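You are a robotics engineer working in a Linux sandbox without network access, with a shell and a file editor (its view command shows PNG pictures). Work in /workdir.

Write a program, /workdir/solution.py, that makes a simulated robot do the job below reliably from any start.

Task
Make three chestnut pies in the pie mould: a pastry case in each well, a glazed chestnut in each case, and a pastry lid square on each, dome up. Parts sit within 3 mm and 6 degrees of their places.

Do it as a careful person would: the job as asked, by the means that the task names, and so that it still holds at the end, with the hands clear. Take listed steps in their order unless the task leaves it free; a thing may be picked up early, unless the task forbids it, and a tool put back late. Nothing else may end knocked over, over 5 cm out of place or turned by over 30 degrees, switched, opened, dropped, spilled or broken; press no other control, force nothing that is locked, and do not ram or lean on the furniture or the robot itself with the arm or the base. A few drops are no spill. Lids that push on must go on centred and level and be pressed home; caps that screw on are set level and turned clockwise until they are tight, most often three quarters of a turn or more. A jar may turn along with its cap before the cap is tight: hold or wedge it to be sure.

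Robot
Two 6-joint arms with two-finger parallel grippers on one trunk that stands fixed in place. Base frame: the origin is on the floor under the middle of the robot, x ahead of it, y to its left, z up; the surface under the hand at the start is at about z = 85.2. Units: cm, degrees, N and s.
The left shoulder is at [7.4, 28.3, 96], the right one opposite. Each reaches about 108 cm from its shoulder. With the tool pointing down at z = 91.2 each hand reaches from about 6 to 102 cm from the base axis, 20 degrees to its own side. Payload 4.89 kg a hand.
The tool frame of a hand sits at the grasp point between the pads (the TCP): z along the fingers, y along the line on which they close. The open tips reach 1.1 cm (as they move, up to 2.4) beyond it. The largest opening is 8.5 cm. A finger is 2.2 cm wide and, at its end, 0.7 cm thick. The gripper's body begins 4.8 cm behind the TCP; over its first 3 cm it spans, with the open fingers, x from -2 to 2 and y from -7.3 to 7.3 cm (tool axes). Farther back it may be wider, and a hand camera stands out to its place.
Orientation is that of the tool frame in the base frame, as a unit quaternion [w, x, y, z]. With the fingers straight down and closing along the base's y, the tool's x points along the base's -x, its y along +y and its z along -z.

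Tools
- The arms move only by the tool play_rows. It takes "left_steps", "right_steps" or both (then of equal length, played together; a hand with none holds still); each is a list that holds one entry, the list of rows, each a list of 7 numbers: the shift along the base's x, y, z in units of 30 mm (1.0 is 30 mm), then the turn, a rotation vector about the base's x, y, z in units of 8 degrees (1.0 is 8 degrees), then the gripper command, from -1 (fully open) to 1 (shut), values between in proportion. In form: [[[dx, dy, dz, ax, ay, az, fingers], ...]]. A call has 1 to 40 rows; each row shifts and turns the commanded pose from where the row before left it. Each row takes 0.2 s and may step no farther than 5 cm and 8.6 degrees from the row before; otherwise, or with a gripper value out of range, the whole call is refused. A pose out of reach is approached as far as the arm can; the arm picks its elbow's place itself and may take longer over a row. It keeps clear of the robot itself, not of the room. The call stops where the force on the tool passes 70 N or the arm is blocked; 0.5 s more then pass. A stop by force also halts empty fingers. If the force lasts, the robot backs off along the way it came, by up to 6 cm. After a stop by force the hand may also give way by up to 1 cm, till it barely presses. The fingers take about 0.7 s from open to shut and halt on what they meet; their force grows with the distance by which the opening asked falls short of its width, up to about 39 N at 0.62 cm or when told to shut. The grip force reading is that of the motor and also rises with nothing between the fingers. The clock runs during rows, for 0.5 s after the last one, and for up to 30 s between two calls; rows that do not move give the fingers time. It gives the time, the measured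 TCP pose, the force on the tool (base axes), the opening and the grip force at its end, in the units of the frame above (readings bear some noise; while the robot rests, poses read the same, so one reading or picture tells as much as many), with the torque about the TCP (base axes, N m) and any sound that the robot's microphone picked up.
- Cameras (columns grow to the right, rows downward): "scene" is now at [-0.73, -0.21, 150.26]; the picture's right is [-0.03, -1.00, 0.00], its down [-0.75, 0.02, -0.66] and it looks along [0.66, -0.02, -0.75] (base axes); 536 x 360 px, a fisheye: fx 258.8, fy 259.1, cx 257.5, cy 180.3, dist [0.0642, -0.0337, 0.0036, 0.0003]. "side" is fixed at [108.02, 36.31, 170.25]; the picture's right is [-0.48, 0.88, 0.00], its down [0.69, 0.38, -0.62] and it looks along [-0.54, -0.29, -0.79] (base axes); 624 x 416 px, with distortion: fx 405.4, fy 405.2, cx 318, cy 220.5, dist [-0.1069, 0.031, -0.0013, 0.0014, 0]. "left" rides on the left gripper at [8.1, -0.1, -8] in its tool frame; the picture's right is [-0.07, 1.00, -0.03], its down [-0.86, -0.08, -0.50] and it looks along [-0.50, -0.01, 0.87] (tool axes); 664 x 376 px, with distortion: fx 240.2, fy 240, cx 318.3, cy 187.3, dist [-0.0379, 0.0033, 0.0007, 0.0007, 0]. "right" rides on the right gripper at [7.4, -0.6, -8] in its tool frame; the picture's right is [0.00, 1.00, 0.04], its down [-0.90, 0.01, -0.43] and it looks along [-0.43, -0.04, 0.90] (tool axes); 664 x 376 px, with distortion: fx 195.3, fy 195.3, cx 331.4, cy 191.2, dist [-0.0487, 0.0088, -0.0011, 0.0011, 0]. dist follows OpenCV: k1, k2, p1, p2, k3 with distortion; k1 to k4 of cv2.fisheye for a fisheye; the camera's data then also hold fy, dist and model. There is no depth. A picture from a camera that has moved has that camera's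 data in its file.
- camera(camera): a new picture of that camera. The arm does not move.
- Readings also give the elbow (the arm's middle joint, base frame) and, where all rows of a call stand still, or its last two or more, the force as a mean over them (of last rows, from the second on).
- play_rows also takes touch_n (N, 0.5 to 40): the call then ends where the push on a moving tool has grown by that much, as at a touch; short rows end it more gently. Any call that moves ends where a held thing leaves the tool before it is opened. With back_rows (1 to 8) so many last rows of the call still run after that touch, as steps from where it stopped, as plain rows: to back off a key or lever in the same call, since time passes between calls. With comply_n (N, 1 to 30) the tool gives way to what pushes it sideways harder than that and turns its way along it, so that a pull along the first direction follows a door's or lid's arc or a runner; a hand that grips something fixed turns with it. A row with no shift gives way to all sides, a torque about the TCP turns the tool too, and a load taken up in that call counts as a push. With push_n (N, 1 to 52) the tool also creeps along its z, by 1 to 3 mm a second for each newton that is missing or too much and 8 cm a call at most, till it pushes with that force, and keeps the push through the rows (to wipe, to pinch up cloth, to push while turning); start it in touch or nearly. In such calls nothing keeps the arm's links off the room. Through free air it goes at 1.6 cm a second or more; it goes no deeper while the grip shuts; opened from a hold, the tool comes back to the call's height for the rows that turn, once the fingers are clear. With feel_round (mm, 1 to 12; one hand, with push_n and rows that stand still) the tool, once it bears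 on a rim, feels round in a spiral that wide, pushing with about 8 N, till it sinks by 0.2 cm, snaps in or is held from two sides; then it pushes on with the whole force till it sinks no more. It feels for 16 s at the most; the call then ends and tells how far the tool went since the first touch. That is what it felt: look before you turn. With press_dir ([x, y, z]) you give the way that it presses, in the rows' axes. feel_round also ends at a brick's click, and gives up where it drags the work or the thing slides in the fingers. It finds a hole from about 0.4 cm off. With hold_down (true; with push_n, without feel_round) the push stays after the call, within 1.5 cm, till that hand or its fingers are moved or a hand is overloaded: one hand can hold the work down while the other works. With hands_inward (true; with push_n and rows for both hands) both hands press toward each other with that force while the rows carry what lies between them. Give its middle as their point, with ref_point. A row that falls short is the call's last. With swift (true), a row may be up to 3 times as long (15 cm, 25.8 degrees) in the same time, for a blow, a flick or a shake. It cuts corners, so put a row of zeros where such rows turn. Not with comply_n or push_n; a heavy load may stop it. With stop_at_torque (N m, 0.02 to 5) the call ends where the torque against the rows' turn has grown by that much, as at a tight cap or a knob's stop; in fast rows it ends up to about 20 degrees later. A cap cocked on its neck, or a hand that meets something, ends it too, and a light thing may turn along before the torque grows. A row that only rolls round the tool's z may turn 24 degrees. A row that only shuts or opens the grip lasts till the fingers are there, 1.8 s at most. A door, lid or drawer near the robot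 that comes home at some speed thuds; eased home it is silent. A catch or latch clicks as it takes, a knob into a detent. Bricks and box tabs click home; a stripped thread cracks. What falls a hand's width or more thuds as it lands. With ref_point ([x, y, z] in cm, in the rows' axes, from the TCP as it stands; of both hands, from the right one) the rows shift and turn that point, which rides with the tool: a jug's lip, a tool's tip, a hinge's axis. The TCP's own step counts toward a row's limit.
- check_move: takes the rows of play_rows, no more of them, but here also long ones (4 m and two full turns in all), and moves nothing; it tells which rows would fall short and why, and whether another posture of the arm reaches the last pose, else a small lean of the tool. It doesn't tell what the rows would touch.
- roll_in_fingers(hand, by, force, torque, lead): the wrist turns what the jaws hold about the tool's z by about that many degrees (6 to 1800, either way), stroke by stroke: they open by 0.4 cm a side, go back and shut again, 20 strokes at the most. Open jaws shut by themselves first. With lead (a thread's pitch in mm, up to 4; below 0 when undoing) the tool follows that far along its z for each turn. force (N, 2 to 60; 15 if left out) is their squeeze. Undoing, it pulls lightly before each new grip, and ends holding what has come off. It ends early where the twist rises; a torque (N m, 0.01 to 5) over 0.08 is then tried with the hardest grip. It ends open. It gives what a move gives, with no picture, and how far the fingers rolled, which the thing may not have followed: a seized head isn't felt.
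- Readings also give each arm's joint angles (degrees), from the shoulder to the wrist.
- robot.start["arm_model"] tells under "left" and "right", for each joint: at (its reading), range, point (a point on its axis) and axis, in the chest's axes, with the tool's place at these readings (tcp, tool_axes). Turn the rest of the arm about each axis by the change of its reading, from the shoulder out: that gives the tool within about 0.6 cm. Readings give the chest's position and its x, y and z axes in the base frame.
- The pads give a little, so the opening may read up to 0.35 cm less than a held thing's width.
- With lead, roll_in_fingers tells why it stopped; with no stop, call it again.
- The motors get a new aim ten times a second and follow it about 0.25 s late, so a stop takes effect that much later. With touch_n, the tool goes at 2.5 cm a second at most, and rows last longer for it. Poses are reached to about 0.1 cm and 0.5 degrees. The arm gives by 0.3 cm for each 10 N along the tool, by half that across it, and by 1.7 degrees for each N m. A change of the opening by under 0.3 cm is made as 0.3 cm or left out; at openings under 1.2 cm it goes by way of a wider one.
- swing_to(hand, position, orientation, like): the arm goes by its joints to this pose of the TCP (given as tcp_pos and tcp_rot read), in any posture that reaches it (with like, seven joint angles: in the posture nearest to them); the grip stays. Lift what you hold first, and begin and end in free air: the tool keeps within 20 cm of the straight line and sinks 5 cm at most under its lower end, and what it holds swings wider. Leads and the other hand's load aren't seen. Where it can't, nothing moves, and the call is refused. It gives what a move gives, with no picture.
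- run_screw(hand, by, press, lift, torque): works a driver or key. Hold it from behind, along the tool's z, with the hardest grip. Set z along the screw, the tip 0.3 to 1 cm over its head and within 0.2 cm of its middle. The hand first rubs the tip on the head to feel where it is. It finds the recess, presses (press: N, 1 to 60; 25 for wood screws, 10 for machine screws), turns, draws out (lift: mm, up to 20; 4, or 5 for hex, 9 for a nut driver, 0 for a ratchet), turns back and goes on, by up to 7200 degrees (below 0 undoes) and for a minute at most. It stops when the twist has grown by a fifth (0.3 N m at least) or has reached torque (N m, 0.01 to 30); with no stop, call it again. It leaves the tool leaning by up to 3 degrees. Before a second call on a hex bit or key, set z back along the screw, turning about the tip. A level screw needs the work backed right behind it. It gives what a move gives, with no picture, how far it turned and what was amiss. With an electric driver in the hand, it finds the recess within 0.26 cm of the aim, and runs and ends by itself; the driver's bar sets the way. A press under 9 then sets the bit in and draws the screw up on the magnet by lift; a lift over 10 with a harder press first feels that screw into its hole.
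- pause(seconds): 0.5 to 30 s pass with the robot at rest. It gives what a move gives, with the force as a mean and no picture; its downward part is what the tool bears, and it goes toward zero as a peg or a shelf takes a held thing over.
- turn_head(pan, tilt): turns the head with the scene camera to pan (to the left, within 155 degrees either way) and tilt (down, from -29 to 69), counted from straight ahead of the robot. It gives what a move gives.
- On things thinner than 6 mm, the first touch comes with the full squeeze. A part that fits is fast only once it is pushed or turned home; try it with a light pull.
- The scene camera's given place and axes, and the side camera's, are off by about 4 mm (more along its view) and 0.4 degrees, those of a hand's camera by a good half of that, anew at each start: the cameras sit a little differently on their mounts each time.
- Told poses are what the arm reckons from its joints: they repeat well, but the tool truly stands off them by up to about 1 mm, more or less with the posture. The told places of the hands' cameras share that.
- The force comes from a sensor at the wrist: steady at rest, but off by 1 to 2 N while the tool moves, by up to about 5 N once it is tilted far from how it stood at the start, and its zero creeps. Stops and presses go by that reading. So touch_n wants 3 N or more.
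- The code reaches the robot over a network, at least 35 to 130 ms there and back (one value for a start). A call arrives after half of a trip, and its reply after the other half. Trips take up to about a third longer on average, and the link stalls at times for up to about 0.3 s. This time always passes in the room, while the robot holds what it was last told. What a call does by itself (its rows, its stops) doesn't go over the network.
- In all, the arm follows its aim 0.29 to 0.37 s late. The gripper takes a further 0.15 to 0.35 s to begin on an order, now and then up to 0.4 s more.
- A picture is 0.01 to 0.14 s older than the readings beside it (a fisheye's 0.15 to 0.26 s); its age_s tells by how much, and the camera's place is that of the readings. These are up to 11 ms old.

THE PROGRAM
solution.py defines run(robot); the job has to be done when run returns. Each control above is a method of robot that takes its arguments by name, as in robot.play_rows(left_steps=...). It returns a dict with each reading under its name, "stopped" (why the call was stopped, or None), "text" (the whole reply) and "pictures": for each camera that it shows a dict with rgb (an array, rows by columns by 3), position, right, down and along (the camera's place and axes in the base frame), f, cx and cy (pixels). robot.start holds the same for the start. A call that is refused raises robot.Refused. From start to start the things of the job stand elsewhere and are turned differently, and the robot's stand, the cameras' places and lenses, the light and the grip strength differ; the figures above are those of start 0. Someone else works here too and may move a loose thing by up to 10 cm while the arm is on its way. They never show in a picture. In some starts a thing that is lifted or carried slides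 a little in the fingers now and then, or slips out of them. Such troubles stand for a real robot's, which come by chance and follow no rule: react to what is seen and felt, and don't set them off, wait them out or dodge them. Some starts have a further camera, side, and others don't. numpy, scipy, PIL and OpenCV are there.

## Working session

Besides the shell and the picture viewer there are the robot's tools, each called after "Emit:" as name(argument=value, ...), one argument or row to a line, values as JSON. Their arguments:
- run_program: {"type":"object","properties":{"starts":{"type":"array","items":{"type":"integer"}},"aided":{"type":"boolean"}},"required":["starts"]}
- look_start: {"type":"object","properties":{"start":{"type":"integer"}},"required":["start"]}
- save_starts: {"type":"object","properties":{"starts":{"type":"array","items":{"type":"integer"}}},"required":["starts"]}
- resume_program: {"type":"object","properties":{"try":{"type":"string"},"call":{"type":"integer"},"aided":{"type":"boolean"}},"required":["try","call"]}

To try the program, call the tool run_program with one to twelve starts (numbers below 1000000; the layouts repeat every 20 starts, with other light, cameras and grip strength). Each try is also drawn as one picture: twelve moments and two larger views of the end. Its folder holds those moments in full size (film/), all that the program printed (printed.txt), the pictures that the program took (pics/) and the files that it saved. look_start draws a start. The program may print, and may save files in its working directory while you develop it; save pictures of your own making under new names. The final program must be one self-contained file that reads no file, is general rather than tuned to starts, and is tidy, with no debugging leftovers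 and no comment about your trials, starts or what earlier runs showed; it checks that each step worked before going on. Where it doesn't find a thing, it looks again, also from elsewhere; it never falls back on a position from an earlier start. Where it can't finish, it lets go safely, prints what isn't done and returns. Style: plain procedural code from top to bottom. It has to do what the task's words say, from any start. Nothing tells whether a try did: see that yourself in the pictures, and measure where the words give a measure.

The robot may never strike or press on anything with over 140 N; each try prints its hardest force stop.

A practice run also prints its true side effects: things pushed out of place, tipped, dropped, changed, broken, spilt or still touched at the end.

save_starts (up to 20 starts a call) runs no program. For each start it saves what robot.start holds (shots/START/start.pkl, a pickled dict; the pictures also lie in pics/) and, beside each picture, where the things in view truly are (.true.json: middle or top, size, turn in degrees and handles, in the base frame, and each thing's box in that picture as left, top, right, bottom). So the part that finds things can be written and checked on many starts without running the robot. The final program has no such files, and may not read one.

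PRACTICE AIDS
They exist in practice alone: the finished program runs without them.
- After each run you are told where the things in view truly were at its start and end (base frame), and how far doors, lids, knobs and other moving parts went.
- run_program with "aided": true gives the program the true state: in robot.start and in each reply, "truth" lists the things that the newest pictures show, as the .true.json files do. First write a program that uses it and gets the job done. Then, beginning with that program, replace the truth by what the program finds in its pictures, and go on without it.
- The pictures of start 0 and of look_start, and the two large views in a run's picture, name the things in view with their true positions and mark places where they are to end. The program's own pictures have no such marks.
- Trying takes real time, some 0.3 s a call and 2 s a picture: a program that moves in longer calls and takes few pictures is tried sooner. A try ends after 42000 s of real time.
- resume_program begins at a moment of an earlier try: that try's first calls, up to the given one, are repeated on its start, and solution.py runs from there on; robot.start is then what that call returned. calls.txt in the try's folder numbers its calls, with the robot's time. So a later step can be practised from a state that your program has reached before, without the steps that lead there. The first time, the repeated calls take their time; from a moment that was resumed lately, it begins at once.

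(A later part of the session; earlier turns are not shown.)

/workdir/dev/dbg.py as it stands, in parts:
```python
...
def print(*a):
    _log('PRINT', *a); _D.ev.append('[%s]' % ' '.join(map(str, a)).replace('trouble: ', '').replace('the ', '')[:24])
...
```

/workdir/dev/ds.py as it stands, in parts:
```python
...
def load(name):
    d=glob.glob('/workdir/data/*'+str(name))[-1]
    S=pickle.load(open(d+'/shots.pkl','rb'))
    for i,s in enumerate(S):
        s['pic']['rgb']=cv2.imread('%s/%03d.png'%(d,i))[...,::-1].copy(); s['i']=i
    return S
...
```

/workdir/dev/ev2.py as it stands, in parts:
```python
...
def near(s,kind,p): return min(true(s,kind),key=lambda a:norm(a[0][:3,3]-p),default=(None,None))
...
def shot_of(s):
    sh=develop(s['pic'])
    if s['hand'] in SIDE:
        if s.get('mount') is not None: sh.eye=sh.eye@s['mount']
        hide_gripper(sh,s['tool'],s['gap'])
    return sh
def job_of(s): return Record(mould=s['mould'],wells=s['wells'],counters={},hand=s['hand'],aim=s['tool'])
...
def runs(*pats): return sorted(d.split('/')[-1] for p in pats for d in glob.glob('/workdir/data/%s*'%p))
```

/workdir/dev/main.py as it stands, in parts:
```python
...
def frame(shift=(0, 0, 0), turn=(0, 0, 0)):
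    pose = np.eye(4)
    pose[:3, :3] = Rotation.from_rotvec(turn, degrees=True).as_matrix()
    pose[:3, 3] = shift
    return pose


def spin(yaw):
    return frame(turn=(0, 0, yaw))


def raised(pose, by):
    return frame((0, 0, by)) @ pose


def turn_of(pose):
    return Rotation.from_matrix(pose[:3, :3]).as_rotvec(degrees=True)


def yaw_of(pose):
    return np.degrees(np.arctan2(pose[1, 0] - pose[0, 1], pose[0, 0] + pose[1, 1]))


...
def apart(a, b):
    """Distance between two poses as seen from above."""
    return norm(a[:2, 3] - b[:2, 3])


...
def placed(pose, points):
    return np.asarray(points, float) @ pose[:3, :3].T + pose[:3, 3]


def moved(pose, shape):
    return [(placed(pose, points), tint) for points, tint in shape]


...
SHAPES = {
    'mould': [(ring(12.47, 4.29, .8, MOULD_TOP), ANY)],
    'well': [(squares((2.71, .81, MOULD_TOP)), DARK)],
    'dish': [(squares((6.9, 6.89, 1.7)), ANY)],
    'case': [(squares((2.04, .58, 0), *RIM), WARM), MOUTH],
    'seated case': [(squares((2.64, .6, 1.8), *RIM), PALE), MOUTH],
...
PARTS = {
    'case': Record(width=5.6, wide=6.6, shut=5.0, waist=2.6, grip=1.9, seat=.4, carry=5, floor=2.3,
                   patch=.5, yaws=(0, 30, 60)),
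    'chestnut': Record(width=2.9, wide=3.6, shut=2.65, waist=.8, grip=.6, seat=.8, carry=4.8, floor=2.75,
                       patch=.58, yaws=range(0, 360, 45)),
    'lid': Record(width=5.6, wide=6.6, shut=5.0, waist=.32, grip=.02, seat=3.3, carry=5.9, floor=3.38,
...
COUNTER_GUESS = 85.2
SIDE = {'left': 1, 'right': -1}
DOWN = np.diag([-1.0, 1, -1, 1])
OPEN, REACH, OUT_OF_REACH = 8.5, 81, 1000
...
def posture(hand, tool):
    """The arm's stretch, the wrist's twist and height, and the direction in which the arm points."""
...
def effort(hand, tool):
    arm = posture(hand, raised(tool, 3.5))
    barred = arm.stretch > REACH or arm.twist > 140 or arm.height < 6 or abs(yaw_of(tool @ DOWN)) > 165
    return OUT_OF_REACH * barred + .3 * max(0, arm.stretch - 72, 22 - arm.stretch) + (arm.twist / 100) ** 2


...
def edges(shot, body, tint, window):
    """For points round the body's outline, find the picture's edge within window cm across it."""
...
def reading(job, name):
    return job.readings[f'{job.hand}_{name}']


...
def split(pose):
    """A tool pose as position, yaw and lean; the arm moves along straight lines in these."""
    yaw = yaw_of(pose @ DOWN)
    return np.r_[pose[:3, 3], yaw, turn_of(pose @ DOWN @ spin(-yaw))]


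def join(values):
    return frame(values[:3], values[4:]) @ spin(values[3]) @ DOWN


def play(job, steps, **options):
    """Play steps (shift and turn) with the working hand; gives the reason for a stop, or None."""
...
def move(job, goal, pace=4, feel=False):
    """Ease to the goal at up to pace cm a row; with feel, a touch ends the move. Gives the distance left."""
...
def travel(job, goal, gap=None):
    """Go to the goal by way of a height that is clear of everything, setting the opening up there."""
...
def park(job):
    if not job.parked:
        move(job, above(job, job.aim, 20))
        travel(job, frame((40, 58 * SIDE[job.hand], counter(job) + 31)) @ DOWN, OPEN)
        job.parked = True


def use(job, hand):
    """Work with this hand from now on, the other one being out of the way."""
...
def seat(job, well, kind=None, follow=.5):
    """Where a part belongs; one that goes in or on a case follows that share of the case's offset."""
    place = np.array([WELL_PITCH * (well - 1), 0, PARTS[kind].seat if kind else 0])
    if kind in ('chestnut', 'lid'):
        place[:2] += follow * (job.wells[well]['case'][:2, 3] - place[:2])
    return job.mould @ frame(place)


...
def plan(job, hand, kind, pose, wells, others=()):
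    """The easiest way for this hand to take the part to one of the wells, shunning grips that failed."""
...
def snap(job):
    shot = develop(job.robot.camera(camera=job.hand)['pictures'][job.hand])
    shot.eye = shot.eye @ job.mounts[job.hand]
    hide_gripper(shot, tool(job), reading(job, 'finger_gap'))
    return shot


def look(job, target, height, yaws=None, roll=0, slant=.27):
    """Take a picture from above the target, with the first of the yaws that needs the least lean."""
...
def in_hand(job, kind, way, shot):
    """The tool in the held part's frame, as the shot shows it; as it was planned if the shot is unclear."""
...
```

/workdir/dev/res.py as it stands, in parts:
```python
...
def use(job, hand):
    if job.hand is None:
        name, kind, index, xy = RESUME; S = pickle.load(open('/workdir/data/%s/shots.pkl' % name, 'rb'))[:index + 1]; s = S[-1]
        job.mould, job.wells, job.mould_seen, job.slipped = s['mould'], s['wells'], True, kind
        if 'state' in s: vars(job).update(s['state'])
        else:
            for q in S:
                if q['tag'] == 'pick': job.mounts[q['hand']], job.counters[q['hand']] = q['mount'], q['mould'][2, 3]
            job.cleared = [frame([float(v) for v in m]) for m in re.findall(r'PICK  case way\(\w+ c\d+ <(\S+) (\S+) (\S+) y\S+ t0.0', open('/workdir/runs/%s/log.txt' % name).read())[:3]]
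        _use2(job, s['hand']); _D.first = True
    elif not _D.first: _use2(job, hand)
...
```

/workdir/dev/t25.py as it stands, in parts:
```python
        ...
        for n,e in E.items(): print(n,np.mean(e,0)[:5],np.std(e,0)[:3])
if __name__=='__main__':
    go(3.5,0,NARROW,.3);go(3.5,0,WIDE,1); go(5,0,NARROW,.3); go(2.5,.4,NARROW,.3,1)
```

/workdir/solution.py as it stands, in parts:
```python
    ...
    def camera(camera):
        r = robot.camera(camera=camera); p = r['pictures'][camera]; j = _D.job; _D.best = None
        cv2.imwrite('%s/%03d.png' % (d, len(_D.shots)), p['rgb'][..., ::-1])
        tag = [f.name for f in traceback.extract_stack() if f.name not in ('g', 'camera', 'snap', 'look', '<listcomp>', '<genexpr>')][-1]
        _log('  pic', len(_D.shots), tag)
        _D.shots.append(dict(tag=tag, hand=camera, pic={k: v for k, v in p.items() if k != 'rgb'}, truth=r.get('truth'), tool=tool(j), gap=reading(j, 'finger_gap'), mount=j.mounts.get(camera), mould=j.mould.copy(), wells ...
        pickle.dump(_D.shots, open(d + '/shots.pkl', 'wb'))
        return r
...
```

View /workdir/v/a.png

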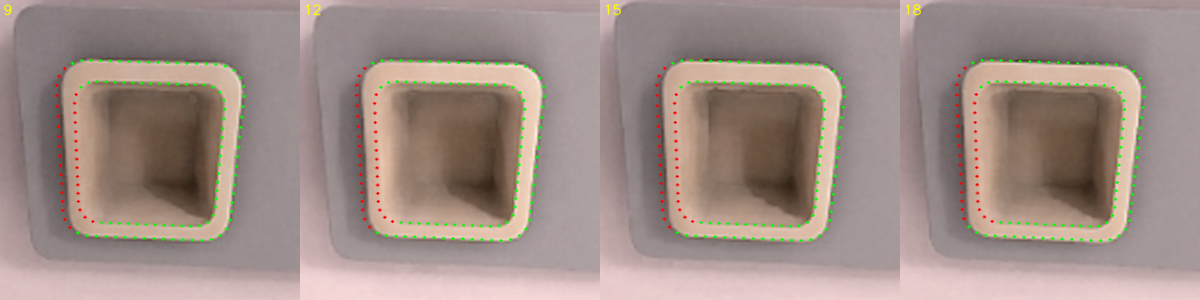

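```bash
cd /workdir/dev && cat > dent.py <<'E'
from ev2 import *; import sys
def scale_fit(sh,shape,T):
    """x, y scale at the true height"""
    s=np.ones(2)
    for w in (.4,.3,.2,.16,.12,.12):
        A=[];b=[]
        for body,tint in moved(T@np.diag([*s,1,1]),shape):
            e=edges(sh,body,tint,w); q=placed(inv(T),e.points); sl=e.slope@T[:3,:3]
            J=np.c_[sl[:,:2],np.radians(np.cross(q,sl)[:,2]),sl[:,:2]*q[:,:2]]; W=np.sqrt(e.weight)
            A.append(J*W[:,None]); b.append(e.miss*W)
        d=np.linalg.lstsq(np.vstack(A),np.concatenate(b),rcond=None)[0]
        T=T@frame((*d[:2],0),(0,0,d[2])); s*=1+d[3:]
    return s,T
def lazy(n):
    S=pickle.load(open('/workdir/data/%s/shots.pkl'%n,'rb'))
    for i,s in enumerate(S): s['i']=i; s['n']=n
    return S
def pic(s): s['pic']['rgb']=cv2.imread('/workdir/data/%s/%03d.png'%(s['n'],s['i']))[...,::-1].copy(); return s
if __name__=='__main__':
  for n in runs(*sys.argv[1:]):
    seen=set(); out=[]
    for s in lazy(n):
        if s['tag']!='inspect': continue
        j=job_of(s); p=placed(s['tool'],(4,0,9)); w=min(range(3),key=lambda w:norm(seat(j,w)[:3,3]-p))
        if len(j.wells[w]) not in (0,2): continue
        k=list(PARTS)[len(j.wells[w])]; T,t=near(s,k,seat(j,w,k)[:3,3])
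        if t is None or t['tilt'] or apart(T,seat(j,w))>1 or (k,w) in seen: continue
        seen.add((k,w)); sh=shot_of(pic(s)); T=frame(T[:3,3])@spin(yaw_of(T)+90*round((yaw_of(s['tool']@DOWN)-yaw_of(T))/90))
        sc,_=scale_fit(sh,SHAPES['seated '+k],T); out.append('%s%d/%d'%(k[0],*np.round(560*(1-sc))))
    print(n,*out)
E
python dent.py 024 026 027 031 033 036; head -c 700 e2.py; for f in e3 e4 e5; do echo "--$f"; grep -n "gap\|grip" $f.py | head -8 | cut -c1-170; done
```

```text
024_start200 c-1/3 c-2/3 c1/3 l-5/-5 l-7/-1 l-6/-1
024_start201 c-1/1 c-1/-2 c-1/-3 l-6/-1 l-9/-2 l-8/-1
024_start208 c0/3 c-1/3 c2/3 l0/3 l2/3 l-7/4
024_start219 c1/4 c1/-1 c1/-1 l-9/7 l-1/0 l-20/1
026_start203 c-2/2 c-3/1 c0/-2
026_start205 c0/4 c-1/2 c-1/2
026_start208 c1/4 c0/2 c-1/3
027_start302 c-1/7 c0/1 c-1/1 l-5/-1 l-2/-2 l-6/-2
027_start304 c-2/2 c0/2 c-1/2 l-3/0 l-2/0 l-1/0
027_start306 c-2/1 c-2/1 c-1/2 l-12/-2 l-7/-2
027_start307 c1/4 c-1/1 c0/2
027_start309 c-4/-2 c-4/-1 c-3/-1 l-6/-4 l-6/-5 l-6/-3
027_start310 c-1/1 c1/3 c-1/2 l1/2 l-2/-1
027_start311 c-2/0 c-2/1 c-2/1 l-5/-1 l-4/-1 l-6/-1
027_start312 c-3/0 c0/2 c-1/1 l-10/-1 l-7/-1
027_start313 c-1/2 c-2/2 c0/0 l-3/16 l-2/9 l-2/0
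027_start317 c-1/1 c0/2 c-1/1 l1/3 l0/1 l0/2
031_start400 c0/1 c-1/1 c-2/0 l-3/-1 l-8/8 l-5/-1
031_start405 c-4/-1 c-3/1 c-4/0 l-10/-1 l-3/-2 l-5/-1
031_start414 c0/2 c0/19 c0/1 l-11/3 l-8/3 l13/0
031_start418 c-3/1 c-3/1 c-3/1 l-2/0 l-3/-1
033_start415 c1/4 c1/5 c1/5 l-3/0 l-3/0
033_start416 c-4/0 c-5/0 c-4/0 l-4/-2 l-3/-1 l-4/-2
033_start418 c-3/0 c-3/0 c-3/1 l-4/-1 l-7/0 l-2/0
036_start504 c-3/24
def run(robot):
    begin(robot)
    h='left'
    cases=things('pastry case'); lids=things('pastry lid'); nuts=things('glazed chestnut'); mould=things('pie mould')[0]
    table=mould['foot_top_z'][0]
    c=min(cases,key=lambda t:np.hypot(t['centre'][0]-61,t['centre'][1]-16))
    l=min(lids,key=lambda t:np.hypot(t['centre'][0]-77,t['centre'][1]-16))
    n=nuts[0]
    move('right',[62,-16,100],down(-90,-50)*Rot.identity()) if False else None
    move('right',[62,-16,104],down(90)); 
    move('right',[62,-9,104],down(90,-55)); show('right')
    for nm,t,w,dep in (('case',c,5.6,.8),('lid',l,5.6,1.6),('nut',n,2.9,1.5)):
        x,y,_=t['centre']; top=t['foot_top_z'][1]
        yaw=(t['yaw']+45)%9--e3
15:        move(h,np.array([x,y,top+12]),down(yaw),gap=w+1.2)
19:            move(h,gap=g,hold=3); show(h,nm+' ask %.2f'%g)
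25:            move(h,gap=g,hold=3); show(h,nm+' ask %.2f'%g); print(st.r['text'].split('clock')[0])
27:        move(h,gap=w+1.2,hold=3); snap(h,nm+'_after'); move(h,[x,y,top+12])
--e4
6:    s.gap[h]=6.6; travel(s,h,A,table+10); cur(s); Q,t=nearest(s,kind,P[:3,3])
7:    if np.linalg.norm(Q[:3,3]-P[:3,3])>.4: print('moved before grip',fmt(t)); return quick_case(s,i,Q,M)
8:    move(s,h,gap=5.1); travel(s,h,B,table+10); move(s,h,gap=6.5); cur(s); Q,t=nearest(s,kind,tool(s,h)[:3,3])
19:        s.gap[h]=g; 
20:        move(s,h,up(tool(s,h),2),gap=6.5 if g==2.2 else None); move(s,h,up(C,1),gap=g)
23:            move(s,h,up(C,-d)); r=note(s,s.robot.pause(seconds=.5)); out.append('%.2f:%.1f/%.2f'%(C[2,3]-r[h+'_tcp_pos'][2],r[h+'_ft_force'][2],r[h+'_finger_gap']))
--e5
12:    s.gap[h]=6.6
25:        s.gap[h]=3.7; travel(s,h,up(A,1.5),table+8); move(s,h); move(s,h,A,step=.5); move(s,h); z0=tool(s,h)[2,3]-A[2,3]
26:        move(s,h,gap=2.2); g0=(s.r[h+'_finger_gap'],s.r[h+'_finger_force'])
28:        print('ht %.2f'%(ht+z0),g0,s.r[h+'_finger_gap'],s.r[h+'_finger_force'],'tips over bottom %.2f'%(tool(s,h)[2,3]-tip(2.8)-Q[2,3]),fmt(t))
29:        move(s,h,up(A,.1),step=.5); move(s,h,gap=3.7)
```

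```bash
cd /workdir && for d in runs/02[4-9]* runs/03[0-4]*; do [ -f $d/log.txt ] && grep -B1 "grip 5.00" $d/log.txt | grep -A1 "STOP stopped in row 1 " | grep -v "^--" | paste - - | awk -v d=$(basename $d) '{n=split($0,a,"\t"); m=split(a[1],x," "); split(a[2],y," "); if (y[5]>.4) printf "%s t%s %s/%s->%s/%s; ", substr(d,1,3) substr(d,10), x[1], x[m-1], x[m], y[4], y[5]}'; done; echo; cat runs/02[4-9]*/log.txt runs/03[0-4]*/log.txt | grep "grip 5.00" | awk '$5>.4' | wc -l; cat dev/e3.py | sed -n 8,30p | cut -c1-160; ls runs | head -8; cut -c1-110 runs/003*/printed.txt | grep ask | head -40; sed -n 24,32p runs/036_start504/calls.txt
```

```text
024208 t58 5.36/1.7->5.04/2.8; 024208 t130 5.07/2.8->5.07/2.9; 024219 t91 5.08/2.8->5.08/2.3; 024219 t130 5.08/3.1->5.08/2.7; 024219 t482 5.05/0.8->5.05/2.2; 024219 t515 5.08/2.8->5.08/3.4; 026205 t57 5.2/4.4->5.04/3.1; 026205 t92 5.12/2.7->5.12/2.3; 026208 t58 5.43/0.3->4.99/3.0; 026208 t93 5.07/2.9->5.07/2.6; 026208 t130 5.07/2.6->5.07/3.2; 027302 t58 5.12/3.7->5.08/2.4; 027302 t94 5.27/0.0->5.08/2.9; 027302 t551 5.27/0.1->4.99/2.9; 027313 t424 5.12/2.0->5.08/1.4; 027313 t474 5.12/3.2->5.08/2.3; 027313 t640 5.12/1.6->5.08/1.6; 031400 t161 5.13/2.5->5.07/1.7; 031414 t406 4.91/4.4->4.91/4.5; 031414 t1919 4.61/0.1->5.08/1.8; 
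201
    n=nuts[0]
    move('right',[62,-16,104],down(90)); 
    move('right',[62,-7,104],down(90,-60)); show('right')
    for nm,t,w,dep in (('case',c,5.6,.8),('lid',l,5.6,1.6),('nut',n,2.9,1.5)):
        x,y,_=t['centre']; top=t['foot_top_z'][1]
        yaw=(t['yaw']+45)%90-45
        if nm=='nut': yaw=(t['yaw']+90)%180-90
        move(h,np.array([x,y,top+12]),down(yaw),gap=w+1.2)
        z=top-dep+tip(w)
        move(h,[x,y,z+2]); move(h,[x,y,z],step=1)
        for g in (w+.25,w-.1,w-.45):
            move(h,gap=g,hold=3); show(h,nm+' ask %.2f'%g)
        move(h,[x,y,z+5],step=1); show(h,'lifted'); snap(h,nm+'_lift'); print([ (q['centre'],q['yaw'],q['tilt']) for q in things(t['name']) if q['centre'][2]>89
        move(h,[x,y,106]); move(h,[62,1,103],down(90)); snap('right',nm+'_side'); 
        move(h,[62,1,107],down(90)); snap('right',nm+'_under')
        move(h,[x,y,106],down(yaw)); move(h,[x,y,z+2]); move(h,[x,y,z+.05],step=1); show(h,'back')
        for g in (w-.8,w-1.15,w-1.5,0):
            move(h,gap=g,hold=3); show(h,nm+' ask %.2f'%g); print(st.r['text'].split('clock')[0])
        snap(h,nm+'_hard')
        move(h,gap=w+1.2,hold=3); snap(h,nm+'_after'); move(h,[x,y,top+12])
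    finish()
002_start8
003_start0
004_start0
005_start0
006_start0
008_start0
009_start0
010_start0
24 51.7 s camera
25 53.3 s play_rows
26 54.2 s play_rows
27 55.5 s play_rows
28 58.4 s play_rows
29 59.9 s play_rows
30 60.7 s play_rows
31 61.6 s play_rows
32 63.5 s play_rows
```

```bash
cd /workdir/dev && cat > e41.py <<'E'


# ---- experiment
import os
def scale_fit(sh,shape,T):
    s=np.ones(2)
    for w in (.6,.4,.3,.2,.16,.12,.12):
        A=[];b=[]
        for body,tint in moved(T@np.diag([*s,1,1]),shape):
            e=edges(sh,body,tint,w); q=placed(inv(T),e.points); sl=e.slope@T[:3,:3]
            J=np.c_[sl[:,:2],np.radians(np.cross(q,sl)[:,2]),sl[:,:2]*q[:,:2]]; W=np.sqrt(e.weight)
            A.append(J*W[:,None]); b.append(e.miss*W)
        d=np.linalg.lstsq(np.vstack(A),np.concatenate(b),rcond=None)[0]
        T=T@frame((*d[:2],0),(0,0,d[2])); s*=1+d[3:]
    return s,T
def run(robot):
    log=open('log.txt','w'); rng=np.random.default_rng(1)
    job = Record(robot=robot, readings=dict(robot.start), hand=None, parked=True, gap=OPEN, aim=None,
                 taken_at=None, left_at=None, slipped=None, failed_grips=[], cleared=[],
                 mounts={hand: np.eye(4) for hand in SIDE}, counters={},
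                 mould=frame((60, 10, COUNTER_GUESS)), mould_seen=False, wells=[{}, {}, {}])
    use(job,'right'); use(job,'left'); park(job)
    T=robot.camera(camera='scene')['truth']; P=lambda t: frame([*t['centre'][:2],t['foot_top_z'][0]],(0,0,t['yaw']))
    job.mould=P([t for t in T if t['name']=='pie mould'][0])
    todo=[]
    for t in T:
        if t['name'].startswith('pastry'):
            k=t['name'][7:]; todo.append((k,min((plan(job,h,k,P(t),[1]) for h in SIDE),key=lambda w:w.cost)))
    for n,(k,way) in enumerate(sorted(todo,key=lambda a:a[1].hand)):
        use(job,way.hand); pose=way.pose@spin(way.yaw); s0,pose=scale_fit(look(job,way.pose,17),SHAPES[k],pose)
        for name in ORDER(n):
            hand=pose@way.hold; travel(job,raised(hand,3),6.6); move(job,hand,pace=1); out=[]
            for c in range(CYCLES):
                move(job,hand@frame((0,rng.uniform(-.15,.15),0),(0,0,rng.uniform(-2,2)))); st=''
                for g in PROFILES[name]:
                    job.gap=g; st+='!' if play(job,np.zeros((1,6))) else ''
                    print('   ',k,name,g,reading(job,'finger_gap'),reading(job,'finger_force'),st,job.readings['clock'],file=log)
                st+='!' if play(job,np.zeros((1,6))) else ''
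                out.append('%.1f%s'%(reading(job,'finger_force'),st)); job.gap=6.6; play(job,np.zeros((1,6)))
            s,pose=scale_fit(look(job,way.pose,17),SHAPES[k],pose)
            print('R',n,k,name,'dent',np.round(560*(s0-s)),*out,file=log,flush=True)
PROFILES=dict(A=[5.0],B=[5.7,5.35,5.0],C=[5.92,5.6,5.3,5.0],D=[5.8,5.45,5.1])
CYCLES=6
ORDER=lambda n:['BCA','CBA'][n%2]
E
cat main.py e41.py > ../solution.py
```

```text
(no output)
```

Emit:
run_program(
  starts=[504,313],
  aided=true,
)

```text
start 504: the program ran to its end; ended at 939 s after 737 calls; force stops 0; side effects: none; picture: runs/037_start504/film.png
truly, at the start (base frame, cm): pie mould middle [61.2, -6.3, 86.3], turned 50.0 degrees; pastry case middle [61.4, 27.2, 87.3], turned -148.0 degrees; glazed chestnut middle [53.1, 2.9, 86.8], turned -115.0 degrees; pastry lid middle [29.7, -11.9, 86.7], turned -26.0 degrees; pastry case middle [76.4, 29.1, 86.7], turned -105.0 degrees; glazed chestnut middle [51.0, 8.0, 86.8], turned 135.0 degrees; pastry lid middle [37.2, -15.8, 86.7], turned 159.0 degrees; pastry case middle [73.3, 13.3, 87.3], turned -143.0 degrees; glazed chestnut middle [48.4, 3.2, 86.8], turned 97.0 degrees; pastry lid middle [44.9, -23.5, 86.7], turned -40.0 degrees; green board middle [38.0, -16.5, 85.5], turned 51.0 degrees; shallow chestnut dish middle [50.5, 3.7, 86.1], turned 42.0 degrees; blue board middle [67.7, 18.1, 85.5], turned 51.0 degrees; small pan support middle [84.6, -16.4, 87.9], turned 50.0 degrees
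truly, at the end (base frame, cm): pie mould middle [61.2, -6.3, 86.3], turned 50.0 degrees; pastry case middle [61.3, 27.7, 87.3], turned -149.0 degrees; glazed chestnut middle [53.1, 2.9, 86.8], turned -115.0 degrees; pastry lid middle [29.8, -12.0, 86.7], turned -27.0 degrees; pastry case middle [76.5, 29.1, 86.7], turned -102.0 degrees; glazed chestnut middle [51.0, 8.0, 86.8], turned 135.0 degrees; pastry lid middle [37.5, -15.7, 86.7], turned 161.0 degrees; pastry case middle [73.1, 13.1, 87.3], turned -144.0 degrees; glazed chestnut middle [48.4, 3.2, 86.8], turned 97.0 degrees; pastry lid middle [45.2, -23.6, 86.7], turned -42.0 degrees; green board middle [38.0, -16.9, 85.5], turned 51.0 degrees; shallow chestnut dish middle [50.5, 3.7, 86.1], turned 42.0 degrees; small pan support middle [84.6, -16.4, 87.9], turned 50.0 degrees; large pan support middle [87.8, -35.3, 87.9], turned 27.0 degrees
truly, parts that move: scale power button slides from 0 (shut) to 2 (open) mm: -0 at the start, -0 to -0 on the way, -0 at the end; scale tare button slides from 0 (shut) to 2 (open) mm: -0 at the start, -0 to -0 on the way, -0 at the end

start 313: the program ran to its end; ended at 918 s after 737 calls; force stops 0; side effects: none; picture: runs/037_start313/film.png
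truly, at the start (base frame, cm): pie mould middle [65.4, -7.5, 86.6], turned -142.0 degrees; pastry case middle [36.0, -12.7, 87.6], turned 42.0 degrees; glazed chestnut middle [59.0, 5.2, 87.1], turned -149.0 degrees; pastry lid middle [82.8, 7.6, 87.0], turned 46.0 degrees; pastry case middle [82.4, 25.6, 87.0], turned 111.0 degrees; glazed chestnut middle [59.4, 11.7, 87.1], turned 140.0 degrees; pastry lid middle [42.9, -17.3, 87.0], turned 134.0 degrees; pastry case middle [74.7, 10.3, 87.6], turned 130.0 degrees; glazed chestnut middle [56.0, 8.1, 87.1], turned -126.0 degrees; pastry lid middle [48.9, -23.7, 87.0], turned 170.0 degrees; green board middle [41.8, -19.2, 85.8], turned 45.0 degrees; shallow chestnut dish middle [58.7, 7.7, 86.3], turned 46.0 degrees; blue board middle [75.5, 12.7, 85.8], turned 48.0 degrees
truly, at the end (base frame, cm): pie mould middle [65.4, -7.5, 86.6], turned -142.0 degrees; pastry case middle [35.8, -13.2, 87.6], turned 40.0 degrees; glazed chestnut middle [59.0, 5.2, 87.1], turned -149.0 degrees; pastry lid middle [82.4, 6.9, 87.0], turned 46.0 degrees; pastry case middle [82.5, 25.5, 87.0], turned 114.0 degrees; glazed chestnut middle [59.4, 11.7, 87.1], turned 140.0 degrees; pastry lid middle [42.4, -17.8, 87.0], turned 137.0 degrees; pastry case middle [74.1, 9.8, 87.6], turned 130.0 degrees; glazed chestnut middle [56.0, 8.1, 87.1], turned -126.0 degrees; pastry lid middle [48.9, -23.6, 87.0], turned 170.0 degrees; green board middle [41.8, -19.2, 85.8], turned 45.0 degrees; shallow chestnut dish middle [58.7, 7.7, 86.3], turned 46.0 degrees; small pan support middle [88.7, -24.9, 88.2], turned 29.0 degrees; large pan support middle [86.7, -45.7, 88.2], turned 11.0 degrees
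truly, parts that move: scale power button slides from 0 (shut) to 2 (open) mm: -0 at the start, -0 to -0 on the way, -0 at the end; scale tare button slides from 0 (shut) to 2 (open) mm: -0 at the start, -0 to -0 on the way, -0 at the end
```

```bash
cd /workdir && grep -h "^R" runs/037*/log.txt; sed -n 1,8p runs/037_start504/log.txt;  sed -n 20,28p runs/037_start504/log.txt
```

```text
R 0 case B dent [ 0. 17.] 1.1! 3.2 2.4 2.7 3.0 1.7!
R 0 case C dent [-1. 18.] 3.2 2.0! 1.3! 2.8 1.1! 1.8!
R 0 case A dent [-1. 18.] 2.7 2.8 2.1 2.9 1.4 2.6
R 1 lid C dent [ 1. 15.] 3.4 2.2 3.6 3.4 2.1!! 3.0
R 1 lid B dent [ 1. 17.] 2.4! 2.6! 7.1! 2.4 2.2 2.4
R 1 lid A dent [ 0. 17.] 2.8 2.9 2.1 2.2 2.1 3.1
R 2 case B dent [-1.  5.] 2.1! 3.3 3.8 2.1! 3.0 2.7
R 2 case C dent [-2.  5.] 2.7!! 2.7 3.6 3.0 4.2 2.0!
R 2 case A dent [-2.  4.] 1.7! 2.4! 1.8! 2.9 3.4! 2.2
R 3 lid C dent [ 0. 17.] 2.9 3.3 2.8 4.3 1.6! 3.9
R 3 lid B dent [ 0. 18.] 2.7 3.0 3.4 2.2! 1.9! 2.6
R 3 lid A dent [ 1. 18.] 1.4 1.8 2.6 3.5 2.2 2.1
R 4 case B dent [ 0. 15.] 4.4 3.8 3.8 3.2 1.5! 1.7!
R 4 case C dent [-0. 15.] 1.9! 3.1! 3.2 2.8 2.9 1.9!
R 4 case A dent [-1. 14.] 2.0 1.6 2.2 1.7! 2.6 2.1
R 5 lid C dent [-1.  6.] 5.3 4.3 3.3 3.7 3.6 1.9!
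R 5 lid B dent [-1.  7.] 2.5 4.0 3.3 3.8 2.4 3.2
R 5 lid A dent [-1.  9.] 2.6 3.2 2.0! 1.8! 3.4 2.4
R 0 case B dent [-0. 22.] 0.9! 2.6 1.9! 2.5 1.3! 3.6
R 0 case C dent [-1. 24.] 2.4 1.6 2.4 2.8 2.8 2.0!
R 0 case A dent [-1. 25.] 2.8 1.9 1.6! 1.0! 2.1 1.7
R 1 lid C dent [0. 1.] 2.6 3.4 3.5 4.4! 3.7! 3.5
R 1 lid B dent [-0. -0.] 4.1 4.8 4.5! 3.8! 3.2 4.0
R 1 lid A dent [-1. -1.] 3.3 3.1 3.1 3.3 2.9 3.6
R 2 case B dent [0. 1.] 3.4 3.4 3.6 3.9 3.5 3.6
R 2 case C dent [ 2. 26.] 3.1 2.7 3.0 1.4! 1.6 2.0
R 2 case A dent [ 4. 26.] 1.6 2.1 1.6 2.3 1.5 1.3!
R 3 lid C dent [-0. 15.] 2.0! 2.3! 2.1 3.1 2.9 2.8
R 3 lid B dent [ 0. 15.] 3.1! 2.3! 1.8! 2.8 3.6 3.2
R 3 lid A dent [-1. 13.] 3.1! 3.4 3.5 2.3 2.1 3.1
R 4 case B dent [1. 7.] 2.3! 3.0 2.8 2.8 2.8 2.6!
R 4 case C dent [0. 6.] 2.8 2.5 3.1 3.1 3.6 3.6
R 4 case A dent [1. 7.] 2.4! 3.0 3.0 3.2 3.3 3.4
R 5 lid C dent [ 0. -0.] 3.7! 2.8 6.2!! 3.6 4.0 4.1
R 5 lid B dent [ 1. 15.] 1.9! 2.9 2.7 2.7 3.4 2.9
R 5 lid A dent [-0. 19.] 2.1 3.2 2.5 2.5 2.5 1.9!
    case B 5.7 5.73 0.1  21.7
    case B 5.35 5.36 1.1  23.2
    case B 5.0 5.08 2.0 ! 25.0
    case B 5.7 5.75 0.0  29.6
    case B 5.35 5.36 0.4  31.1
    case B 5.0 4.96 1.9  32.4
    case B 5.7 5.73 0.0  36.9
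    case B 5.35 5.36 0.3  38.4
    case C 5.92 5.92 0.0  75.3
    case C 5.6 5.64 0.1  76.8
    case C 5.3 5.36 0.5  78.3
    case C 5.0 4.91 2.3  79.6
    case C 5.92 5.92 0.1  83.8
    case C 5.6 5.6 0.1  85.3
    case C 5.3 5.32 0.7  86.8
    case C 5.0 5.0 2.0  88.2
    case C 5.92 6.01 0.0  92.6
```

```bash
cd /workdir && python - <<'E'
import numpy as np, collections
R=[]
for st in (504,313):
    rng=np.random.default_rng(1); L=open('runs/037_start%d/log.txt'%st).read().split('\n'); cur=[]; cyc=[]
    for l in L:
        w=l.split()
        if not w: continue
        if w[0]=='R':
            for c,o in zip(cyc,w[-6:]): R.append((st,int(w[1]),w[2],w[3],rng.uniform(-.15,.15),rng.uniform(-2,2),c,o))
            cyc=[]; continue
        cur.append((float(w[2]),float(w[3]),float(w[4]),l.count('!'),float(w[-1])))
        if w[2]=='5.0': cyc.append(cur); cur=[]
C=collections.Counter()
for r in R:
    first=[c[0] for c in r[6] if c[3]]
    C[r[3],first[0] if first else ('late' if '!' in r[7] else 'no')]+=1
print(sorted(C.items(),key=str))
b=np.array(['!' in r[7] for r in R]); y=np.array([r[4] for r in R]); a=np.array([r[5] for r in R]); dy=np.diff(y,prepend=0); da=np.diff(a,prepend=0)
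for n,v in (('y',y),('dy',dy),('|dy|',abs(dy)),('|da|',abs(da))): print(n,[round(x.mean(),2) for x in np.array_split(b[np.argsort(v)],4)])
for r in R[:36:1]:
    if r[3]!='A': print(r[2][0],r[3],' '.join('%.2f/%.1f%s'%(c[1],c[2],'!'*c[3]) for c in r[6][1:]),np.diff([c[4] for c in r[6]]).round(1),r[7])
E
grep -h "left the tool" runs/0*/printed.txt | head -2 | cut -c1-400; grep -h "ask" runs/00[4-6]*/printed.txt | cut -c1-150 | head -24
```

```text
[(('A', 'late'), 3), (('A', 'no'), 59), (('A', 5.0), 10), (('B', 'no'), 50), (('B', 5.0), 20), (('B', 5.35), 2), (('C', 'no'), 52), (('C', 5.0), 18), (('C', 5.3), 2)]
y [np.float64(0.31), np.float64(0.31), np.float64(0.19), np.float64(0.2)]
dy [np.float64(0.24), np.float64(0.35), np.float64(0.2), np.float64(0.22)]
|dy| [np.float64(0.26), np.float64(0.28), np.float64(0.28), np.float64(0.2)]
|da| [np.float64(0.31), np.float64(0.24), np.float64(0.2), np.float64(0.26)]
c B 5.36/1.1 5.08/2.0! [1.5 1.8] 0.9!
c B 5.36/0.4 4.96/1.9 [1.5 1.3] 2.6
c B 5.36/0.3 5.08/2.2! [1.5 1.8] 1.9!
c B 5.36/0.7 4.91/2.4 [1.5 1.3] 2.5
c B 5.36/0.4 5.12/1.5! [1.5 1.7] 1.3!
c B 5.40/0.1 4.89/2.4 [1.5 1.3] 3.6
c C 5.64/0.1 5.36/0.5 4.91/2.3 [1.5 1.5 1.3] 2.4
c C 5.60/0.1 5.32/0.7 5.00/2.0 [1.5 1.5 1.4] 1.6
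c C 5.56/0.1 5.32/1.1 4.96/2.6 [1.5 1.5 1.3] 2.4
c C 5.64/0.0 5.40/0.7 4.96/1.4 [1.5 1.5 1.1] 2.8
c C 5.64/0.1 5.36/0.7 4.91/2.5 [1.5 1.5 1.1] 2.8
c C 5.60/0.1 5.36/0.8 5.08/1.6! [1.5 1.5 1.7] 2.0!
l C 5.64/0.0 5.24/1.8 5.04/3.1 [1.5 1.5 1.3] 2.6
l C 5.64/0.4 5.28/1.8 5.08/2.7 [1.4 1.2 1.3] 3.4
l C 5.68/0.1 5.19/1.9 5.04/3.7 [1.5 1.1 1.3] 3.5
l C 5.64/0.8 5.36/2.0! 4.96/4.0! [1.5 1.8 1.1] 4.4!
l C 5.64/0.1 5.19/2.2 5.73/2.2! [1.5 1.5 1.5] 3.7!
l C 5.60/0.2 5.28/2.0 5.08/3.2 [1.5 1.3 1.3] 3.5
l B 5.36/1.4 5.00/4.1 [1.5 1.3] 4.1
l B 5.40/1.4 4.96/4.1 [1.1 1.3] 4.8
l B 5.36/1.5! 5.00/4.3! [1.5 1.3] 4.5!
l B 5.45/0.3! 5.00/4.1! [2.  1.3] 3.8!
l B 5.40/1.0 5.00/3.8 [1.5 1.3] 3.2
l B 5.32/1.5 5.00/3.6 [1.5 1.3] 4.0
case ask 4.45 t 33.3 p [61.13, 16.42, 89.37] F [-0.2, 0.2, 0.0] gap 4.64 gf 2.1 stopped in row 4 (left hand): the held thing left the tool; the commanded pose is now the measured one
   STOP stopped in row 2 (left hand): the held thing left the tool; the commanded pose is now the 
touch gap 8.5 t 42.3 p [66.06, 38.01, 86.92] F [0.4, 0.4, 0.9] gap 8.51 gf 0.1 stopped in row 24 (left hand): the force on the tool changed by as much
touch gap 5.6 t 51.1 p [66.01, 38.04, 87.25] F [0.1, 0.4, 1.1] gap 5.62 gf 0.0 stopped in row 22 (left hand): the force on the tool changed by as much
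touch gap 3 t 59.4 p [66.03, 37.99, 87.65] F [-0.5, 0.2, 1.5] gap 3.04 gf 0.5 stopped in row 20 (left hand): the force on the tool changed by as much 
touch gap 0.0 t 67.6 p [66.05, 38.03, 87.67] F [-0.1, 0.3, 1.5] gap 0.0 gf 27.9 stopped in row 19 (left hand): the force on the tool changed by as muc
case ask 6.20 t 11.7 p [61.21, 16.47, 89.36] F [0.1, 0.3, 0.6] gap 6.23 gf 0.0 None
case ask 5.85 t 13.2 p [61.21, 16.46, 89.36] F [0.1, 0.1, 0.9] gap 5.85 gf 0.0 None
case ask 5.50 t 14.8 p [61.21, 16.47, 89.36] F [0.2, 0.3, 0.8] gap 5.55 gf 0.7 None
lid ask 6.20 t 39.2 p [77.12, 16.1, 88.05] F [-0.1, 0.4, 0.9] gap 6.23 gf 0.1 None
lid ask 5.85 t 40.8 p [77.12, 16.1, 88.05] F [0.0, 0.4, 0.9] gap 5.85 gf 0.0 None
lid ask 5.50 t 42.3 p [77.12, 16.09, 88.06] F [0.0, 0.3, 1.1] gap 5.55 gf 0.5 None
nut ask 3.50 t 66.2 p [52.39, 9.78, 88.61] F [-0.2, 0.7, 1.8] gap 3.57 gf 0.2 None
nut ask 3.15 t 67.8 p [52.39, 9.78, 88.61] F [-0.4, 0.4, 0.5] gap 3.15 gf 0.1 None
nut ask 2.80 t 69.3 p [52.39, 9.78, 88.61] F [-0.3, 0.3, 0.5] gap 2.89 gf 0.7 None
case ask 5.85 t 12.1 p [61.21, 16.41, 89.36] F [0.1, 0.1, 0.5] gap 5.85 gf 0.0 None
case ask 5.50 t 13.6 p [61.21, 16.41, 89.36] F [0.3, 0.1, 0.4] gap 5.55 gf 0.7 None
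case ask 5.15 t 15.4 p [61.22, 16.41, 89.44] F [0.7, -0.2, 2.1] gap 5.05 gf 2.4 None
case ask 4.80 t 31.4 p [61.13, 16.41, 89.42] F [-0.5, 0.3, 1.4] gap 4.86 gf 4.3 None
case ask 4.45 t 33.3 p [61.13, 16.42, 89.37] F [-0.2, 0.2, 0.0] gap 4.64 gf 2.1 stopped in row 4 (left hand): the held thing left the tool; the comman
case ask 4.10 t 34.8 p [61.12, 16.41, 89.43] F [-0.1, -0.2, 2.4] gap 4.1 gf 9.7 None
case ask 0.00 t 36.8 p [61.12, 16.44, 89.58] F [0.0, 0.1, 4.5] gap 2.62 gf 36.0 None
lid ask 5.85 t 47.0 p [77.03, 16.14, 88.02] F [-0.8, 0.2, 0.6] gap 5.85 gf 0.0 None
lid ask 5.50 t 48.6 p [77.03, 16.14, 88.02] F [-0.7, 0.0, 0.9] gap 5.55 gf 1.7 None
lid ask 5.15 t 50.6 p [77.03, 16.14, 88.08] F [-0.3, -0.1, 2.8] gap 5.05 gf 3.4 None
lid ask 4.80 t 66.0 p [77.08, 16.08, 88.12] F [-0.9, 0.6, 3.1] gap 4.86 gf 5.7 None
```

```bash
cd /workdir/dev && python - <<'E'
t=open('e41.py').read()
a=t.index("        use(job,way.hand); pose")
t=t[:a]+'''        use(job,way.hand); pose=way.pose@spin(way.yaw)
        for axis in range(2):
            name=ORDER[(2*n+axis)%len(ORDER)]
            if axis: pose=min((pose@spin(q) for q in (90,-90)),key=lambda p:effort(job.hand,p@way.hold))
            if effort(job.hand,pose@way.hold)>500: continue
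            s0,pose=scale_fit(look(job,way.pose,17),SHAPES[k],pose)
            hand=pose@way.hold; travel(job,raised(hand,3),6.6); move(job,hand,pace=1); out=[]
            for c in range(CYCLES):
                at=hand@frame((0,rng.uniform(-.15,.15),0),(0,0,rng.uniform(-2,2))); move(job,at); st=''
                for g in PROFILES[name]+PROFILES[name][-1:]:
                    job.gap=g; st+='!' if play(job,np.zeros((1,6))) else ''
                    print('   ',k,name,g,reading(job,'finger_gap'),reading(job,'finger_force'),st,job.readings['clock'],file=log)
                out.append('%.1f%s'%(reading(job,'finger_force'),st))
                if c==CYCLES-1:
                    move(job,raised(at,6),pace=1.5); move(job,frame((-20*posture(job.hand,at).outward))@raised(at,6)@spin(30*np.sign(yaw_of(at@DOWN))),pace=3); move(job,raised(at,6),pace=3)
                    e=way.hold@inv(in_hand(job,k,way,snap(job))); out.append('| %.1f %s %s'%(reading(job,'finger_force'),e[:3,3].round(1),turn_of(e).round()))
                    move(job,at,pace=1)
                job.gap=6.6; play(job,np.zeros((1,6)))
            s,pose=scale_fit(look(job,way.pose,17),SHAPES[k],pose)
            print('R',name,k,'dent',np.round(560*(s0-s))[1],*out,file=log,flush=True)
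PROFILES=dict(E=[5.4],F=[5.3],G=[5.2])
CYCLES=10
ORDER='EFG'
'''
open('e42.py','w').write(t)
E
cat main.py e42.py > ../solution.py
```

```text
(no output)
```

Emit:
run_program(
  starts=[504,313],
  aided=true,
)

```text
start 504: the program ran to its end; ended at 845 s after 641 calls; force stops 0; side effects: none; picture: runs/038_start504/film.png
truly, at the start (base frame, cm): pie mould middle [61.2, -6.3, 86.3], turned 50.0 degrees; pastry case middle [61.4, 27.2, 87.3], turned -148.0 degrees; glazed chestnut middle [53.1, 2.9, 86.8], turned -115.0 degrees; pastry lid middle [29.7, -11.9, 86.7], turned -26.0 degrees; pastry case middle [76.4, 29.1, 86.7], turned -105.0 degrees; glazed chestnut middle [51.0, 8.0, 86.8], turned 135.0 degrees; pastry lid middle [37.2, -15.8, 86.7], turned 159.0 degrees; pastry case middle [73.3, 13.3, 87.3], turned -143.0 degrees; glazed chestnut middle [48.4, 3.2, 86.8], turned 97.0 degrees; pastry lid middle [44.9, -23.5, 86.7], turned -40.0 degrees; green board middle [38.0, -16.5, 85.5], turned 51.0 degrees; shallow chestnut dish middle [50.5, 3.7, 86.1], turned 42.0 degrees; blue board middle [67.7, 18.1, 85.5], turned 51.0 degrees; small pan support middle [84.6, -16.4, 87.9], turned 50.0 degrees
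truly, at the end (base frame, cm): pie mould middle [61.2, -6.3, 86.3], turned 50.0 degrees; pastry case middle [61.3, 27.0, 87.3], turned -146.0 degrees; glazed chestnut middle [53.1, 2.9, 86.8], turned -115.0 degrees; pastry lid middle [29.8, -11.7, 86.7], turned -27.0 degrees; pastry case middle [76.1, 29.0, 86.7], turned -105.0 degrees; glazed chestnut middle [51.0, 8.0, 86.8], turned 135.0 degrees; pastry lid middle [37.1, -15.8, 86.7], turned 158.0 degrees; pastry case middle [73.4, 13.3, 87.3], turned -141.0 degrees; glazed chestnut middle [48.4, 3.2, 86.8], turned 97.0 degrees; pastry lid middle [44.9, -23.5, 86.7], turned -38.0 degrees; green board middle [38.0, -16.6, 85.5], turned 50.0 degrees; shallow chestnut dish middle [50.5, 3.7, 86.1], turned 42.0 degrees; small pan support middle [84.6, -16.4, 87.9], turned 50.0 degrees; large pan support middle [87.8, -35.3, 87.9], turned 27.0 degrees
truly, parts that move: scale power button slides from 0 (shut) to 2 (open) mm: -0 at the start, -0 to -0 on the way, -0 at the end; scale tare button slides from 0 (shut) to 2 (open) mm: -0 at the start, -0 to -0 on the way, -0 at the end

start 313: the program ran to its end; ended at 826 s after 643 calls; force stops 0; side effects: none; picture: runs/038_start313/film.png
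truly, at the start (base frame, cm): pie mould middle [65.4, -7.5, 86.6], turned -142.0 degrees; pastry case middle [36.0, -12.7, 87.6], turned 42.0 degrees; glazed chestnut middle [59.0, 5.2, 87.1], turned -149.0 degrees; pastry lid middle [82.8, 7.6, 87.0], turned 46.0 degrees; pastry case middle [82.4, 25.6, 87.0], turned 111.0 degrees; glazed chestnut middle [59.4, 11.7, 87.1], turned 140.0 degrees; pastry lid middle [42.9, -17.3, 87.0], turned 134.0 degrees; pastry case middle [74.7, 10.3, 87.6], turned 130.0 degrees; glazed chestnut middle [56.0, 8.1, 87.1], turned -126.0 degrees; pastry lid middle [48.9, -23.7, 87.0], turned 170.0 degrees; green board middle [41.8, -19.2, 85.8], turned 45.0 degrees; shallow chestnut dish middle [58.7, 7.7, 86.3], turned 46.0 degrees; blue board middle [75.5, 12.7, 85.8], turned 48.0 degrees
truly, at the end (base frame, cm): pie mould middle [65.4, -7.5, 86.6], turned -142.0 degrees; pastry case middle [35.7, -12.7, 87.6], turned 45.0 degrees; glazed chestnut middle [59.0, 5.2, 87.1], turned -149.0 degrees; pastry lid middle [82.6, 7.7, 87.0], turned 44.0 degrees; pastry case middle [82.2, 25.3, 87.0], turned 110.0 degrees; glazed chestnut middle [59.4, 11.7, 87.1], turned 140.0 degrees; pastry lid middle [42.8, -17.1, 87.0], turned 134.0 degrees; pastry case middle [74.5, 10.3, 87.6], turned 133.0 degrees; glazed chestnut middle [56.0, 8.1, 87.1], turned -126.0 degrees; pastry lid middle [48.7, -23.5, 87.0], turned 173.0 degrees; green board middle [41.7, -19.2, 85.8], turned 45.0 degrees; shallow chestnut dish middle [58.7, 7.7, 86.3], turned 46.0 degrees; small pan support middle [88.7, -24.9, 88.2], turned 29.0 degrees; large pan support middle [86.7, -45.7, 88.2], turned 11.0 degrees
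truly, parts that move: scale power button slides from 0 (shut) to 2 (open) mm: -0 at the start, -0 to -0 on the way, -0 at the end; scale tare button slides from 0 (shut) to 2 (open) mm: -0 at the start, -0 to -0 on the way, -0 at the end
```

```bash
cd /workdir && grep -h "^R" runs/038*/log.txt | sort
```

```text
R E case dent -1.0 1.5 1.2 0.7 1.1 1.7 1.1 0.9 1.5 0.8 0.6 | 0.4 [0.  0.  0.1] [-0.  1. -1.]
R E case dent -1.0 1.9 1.4 1.6 0.4! 1.6 0.8 0.9 2.1 1.1 1.1 | 0.5 [ 0.2 -0.1 -0.4] [ 0. -0.  0.]
R E case dent 0.0 1.6 0.8 1.2 2.4 1.1 1.4 1.1 0.7 1.5 1.0 | 0.9 [0. 0. 0.] [-0.  2. -1.]
R E case dent 1.0 1.4 1.3 0.9 1.7 0.8 1.2 1.1 1.3 0.7 1.4 | 1.2 [ 0.1 -0.2 -0.5] [1. 0. 0.]
R E lid dent -0.0 0.7 1.1 1.3 1.3 1.0! 2.6 1.5 1.2 1.1 1.7 | 1.0 [-0.3  0.   0.6] [-0. -0.  0.]
R E lid dent -1.0 1.1 1.5 1.3 1.7 1.8 0.9 1.1 2.0 0.9 0.7 | 0.9 [ 0.2 -0.1 -0.4] [-0.  0.  0.]
R E lid dent -1.0 2.1 1.1 1.4 1.3 0.9 1.5 1.3! 0.7 0.6 1.7 | 0.8 [ 0.2 -0.1 -0.4] [ 0. -0. -0.]
R E lid dent 0.0 0.9 0.8 1.6 1.6 1.7 2.1 1.8 1.2 0.9 0.9 | 0.5 [-0.   0.   0.6] [-0. -1. -0.]
R F case dent -1.0 1.5 2.3 1.5 0.6! 2.0 2.1 1.7 2.1 0.8 1.3 | 1.0 [-0.1  0.   0.5] [ 0. -1. -1.]
R F case dent 1.0 1.3! 1.0 1.4 1.5 1.9 0.9 2.1 1.5 1.8 1.7 | 0.8 [-0.1 -0.   0.1] [-1.  2. -0.]
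R F case dent 2.0 1.5 1.5 1.2 1.5 1.1 1.8 1.2 1.6 2.1 1.1 | 0.6 [-0.4 -0.1 -0.5] [1. 0. 1.]
R F case dent 2.0 2.2 0.9 0.7 1.0 2.0 1.1 1.8 1.4 1.5 1.1 | 1.4 [ 0.2 -0.2 -0.5] [0. 0. 1.]
R F lid dent -1.0 1.7! 1.6 1.3 2.0 1.1 0.9 1.3 1.4 1.7 2.1 | 1.8 [-0.3  0.   0.6] [ 0. -1.  0.]
R F lid dent 0.0 1.5 1.4 1.3 2.3 1.6 1.6 2.3 1.6 2.3 1.9 | 1.9 [-0.2  0.   0.6] [-0.  0. -0.]
R F lid dent 0.0 2.0 1.6 1.2 2.1 2.4 2.0 0.9 2.2 1.6 2.6 | 1.5 [-0.6 -0.1 -0.4] [-0. -0.  0.]
R F lid dent 1.0 2.8 1.0 1.4 1.8 1.0 2.6 1.4 1.6 1.0 1.2 | 1.5 [-0.  -0.1 -0.3] [-0. -0.  1.]
R G case dent -0.0 1.4 2.8 1.6 2.2 2.4 1.0! 1.8 2.0 2.0 1.8 | 1.9 [-0.   0.1  0. ] [-0.  2.  0.]
R G case dent -0.0 1.7 2.2 1.7 2.1 1.5 2.9 3.8 1.7 1.6! 1.7 | 1.6 [-0.  -0.1 -0.4] [ 0. -1.  0.]
R G case dent -0.0 2.1 1.2 2.6 0.9! 2.0 2.0 1.6 3.5 2.0 1.7 | 1.3 [-0.2  0.   0.5] [-0. -1. -0.]
R G case dent -1.0 2.7 1.5 0.9! 1.7 2.6 1.9 3.5 1.6 1.6! 1.6 | 1.4 [-0.2 -0.1 -0.5] [1. 0. 0.]
R G lid dent 0.0 1.4 2.1 0.5! 2.0 2.0 1.4! 1.2! 1.4 3.2 2.3 | 1.1 [-0.3 -0.1 -0.3] [-0. -0.  0.]
R G lid dent 1.0 2.9 2.0 2.7 1.5 1.3 2.0 2.7 1.5! 2.1 3.1 | 2.6 [-0.   0.   0.5] [ 0. -1.  0.]
R G lid dent 3.0 2.5 2.2 2.7 1.7! 2.1 2.0! 1.9 2.7 1.9 1.2 | 1.4 [-0.3 -0.   0.6] [-0. -0.  0.]
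R G lid dent 3.0 2.8 2.9 2.0 1.3 1.0! 1.5 1.7! 1.4 2.3 2.2 | 1.5 [-0.1 -0.1 -0.4] [ 0. -0.  0.]
```

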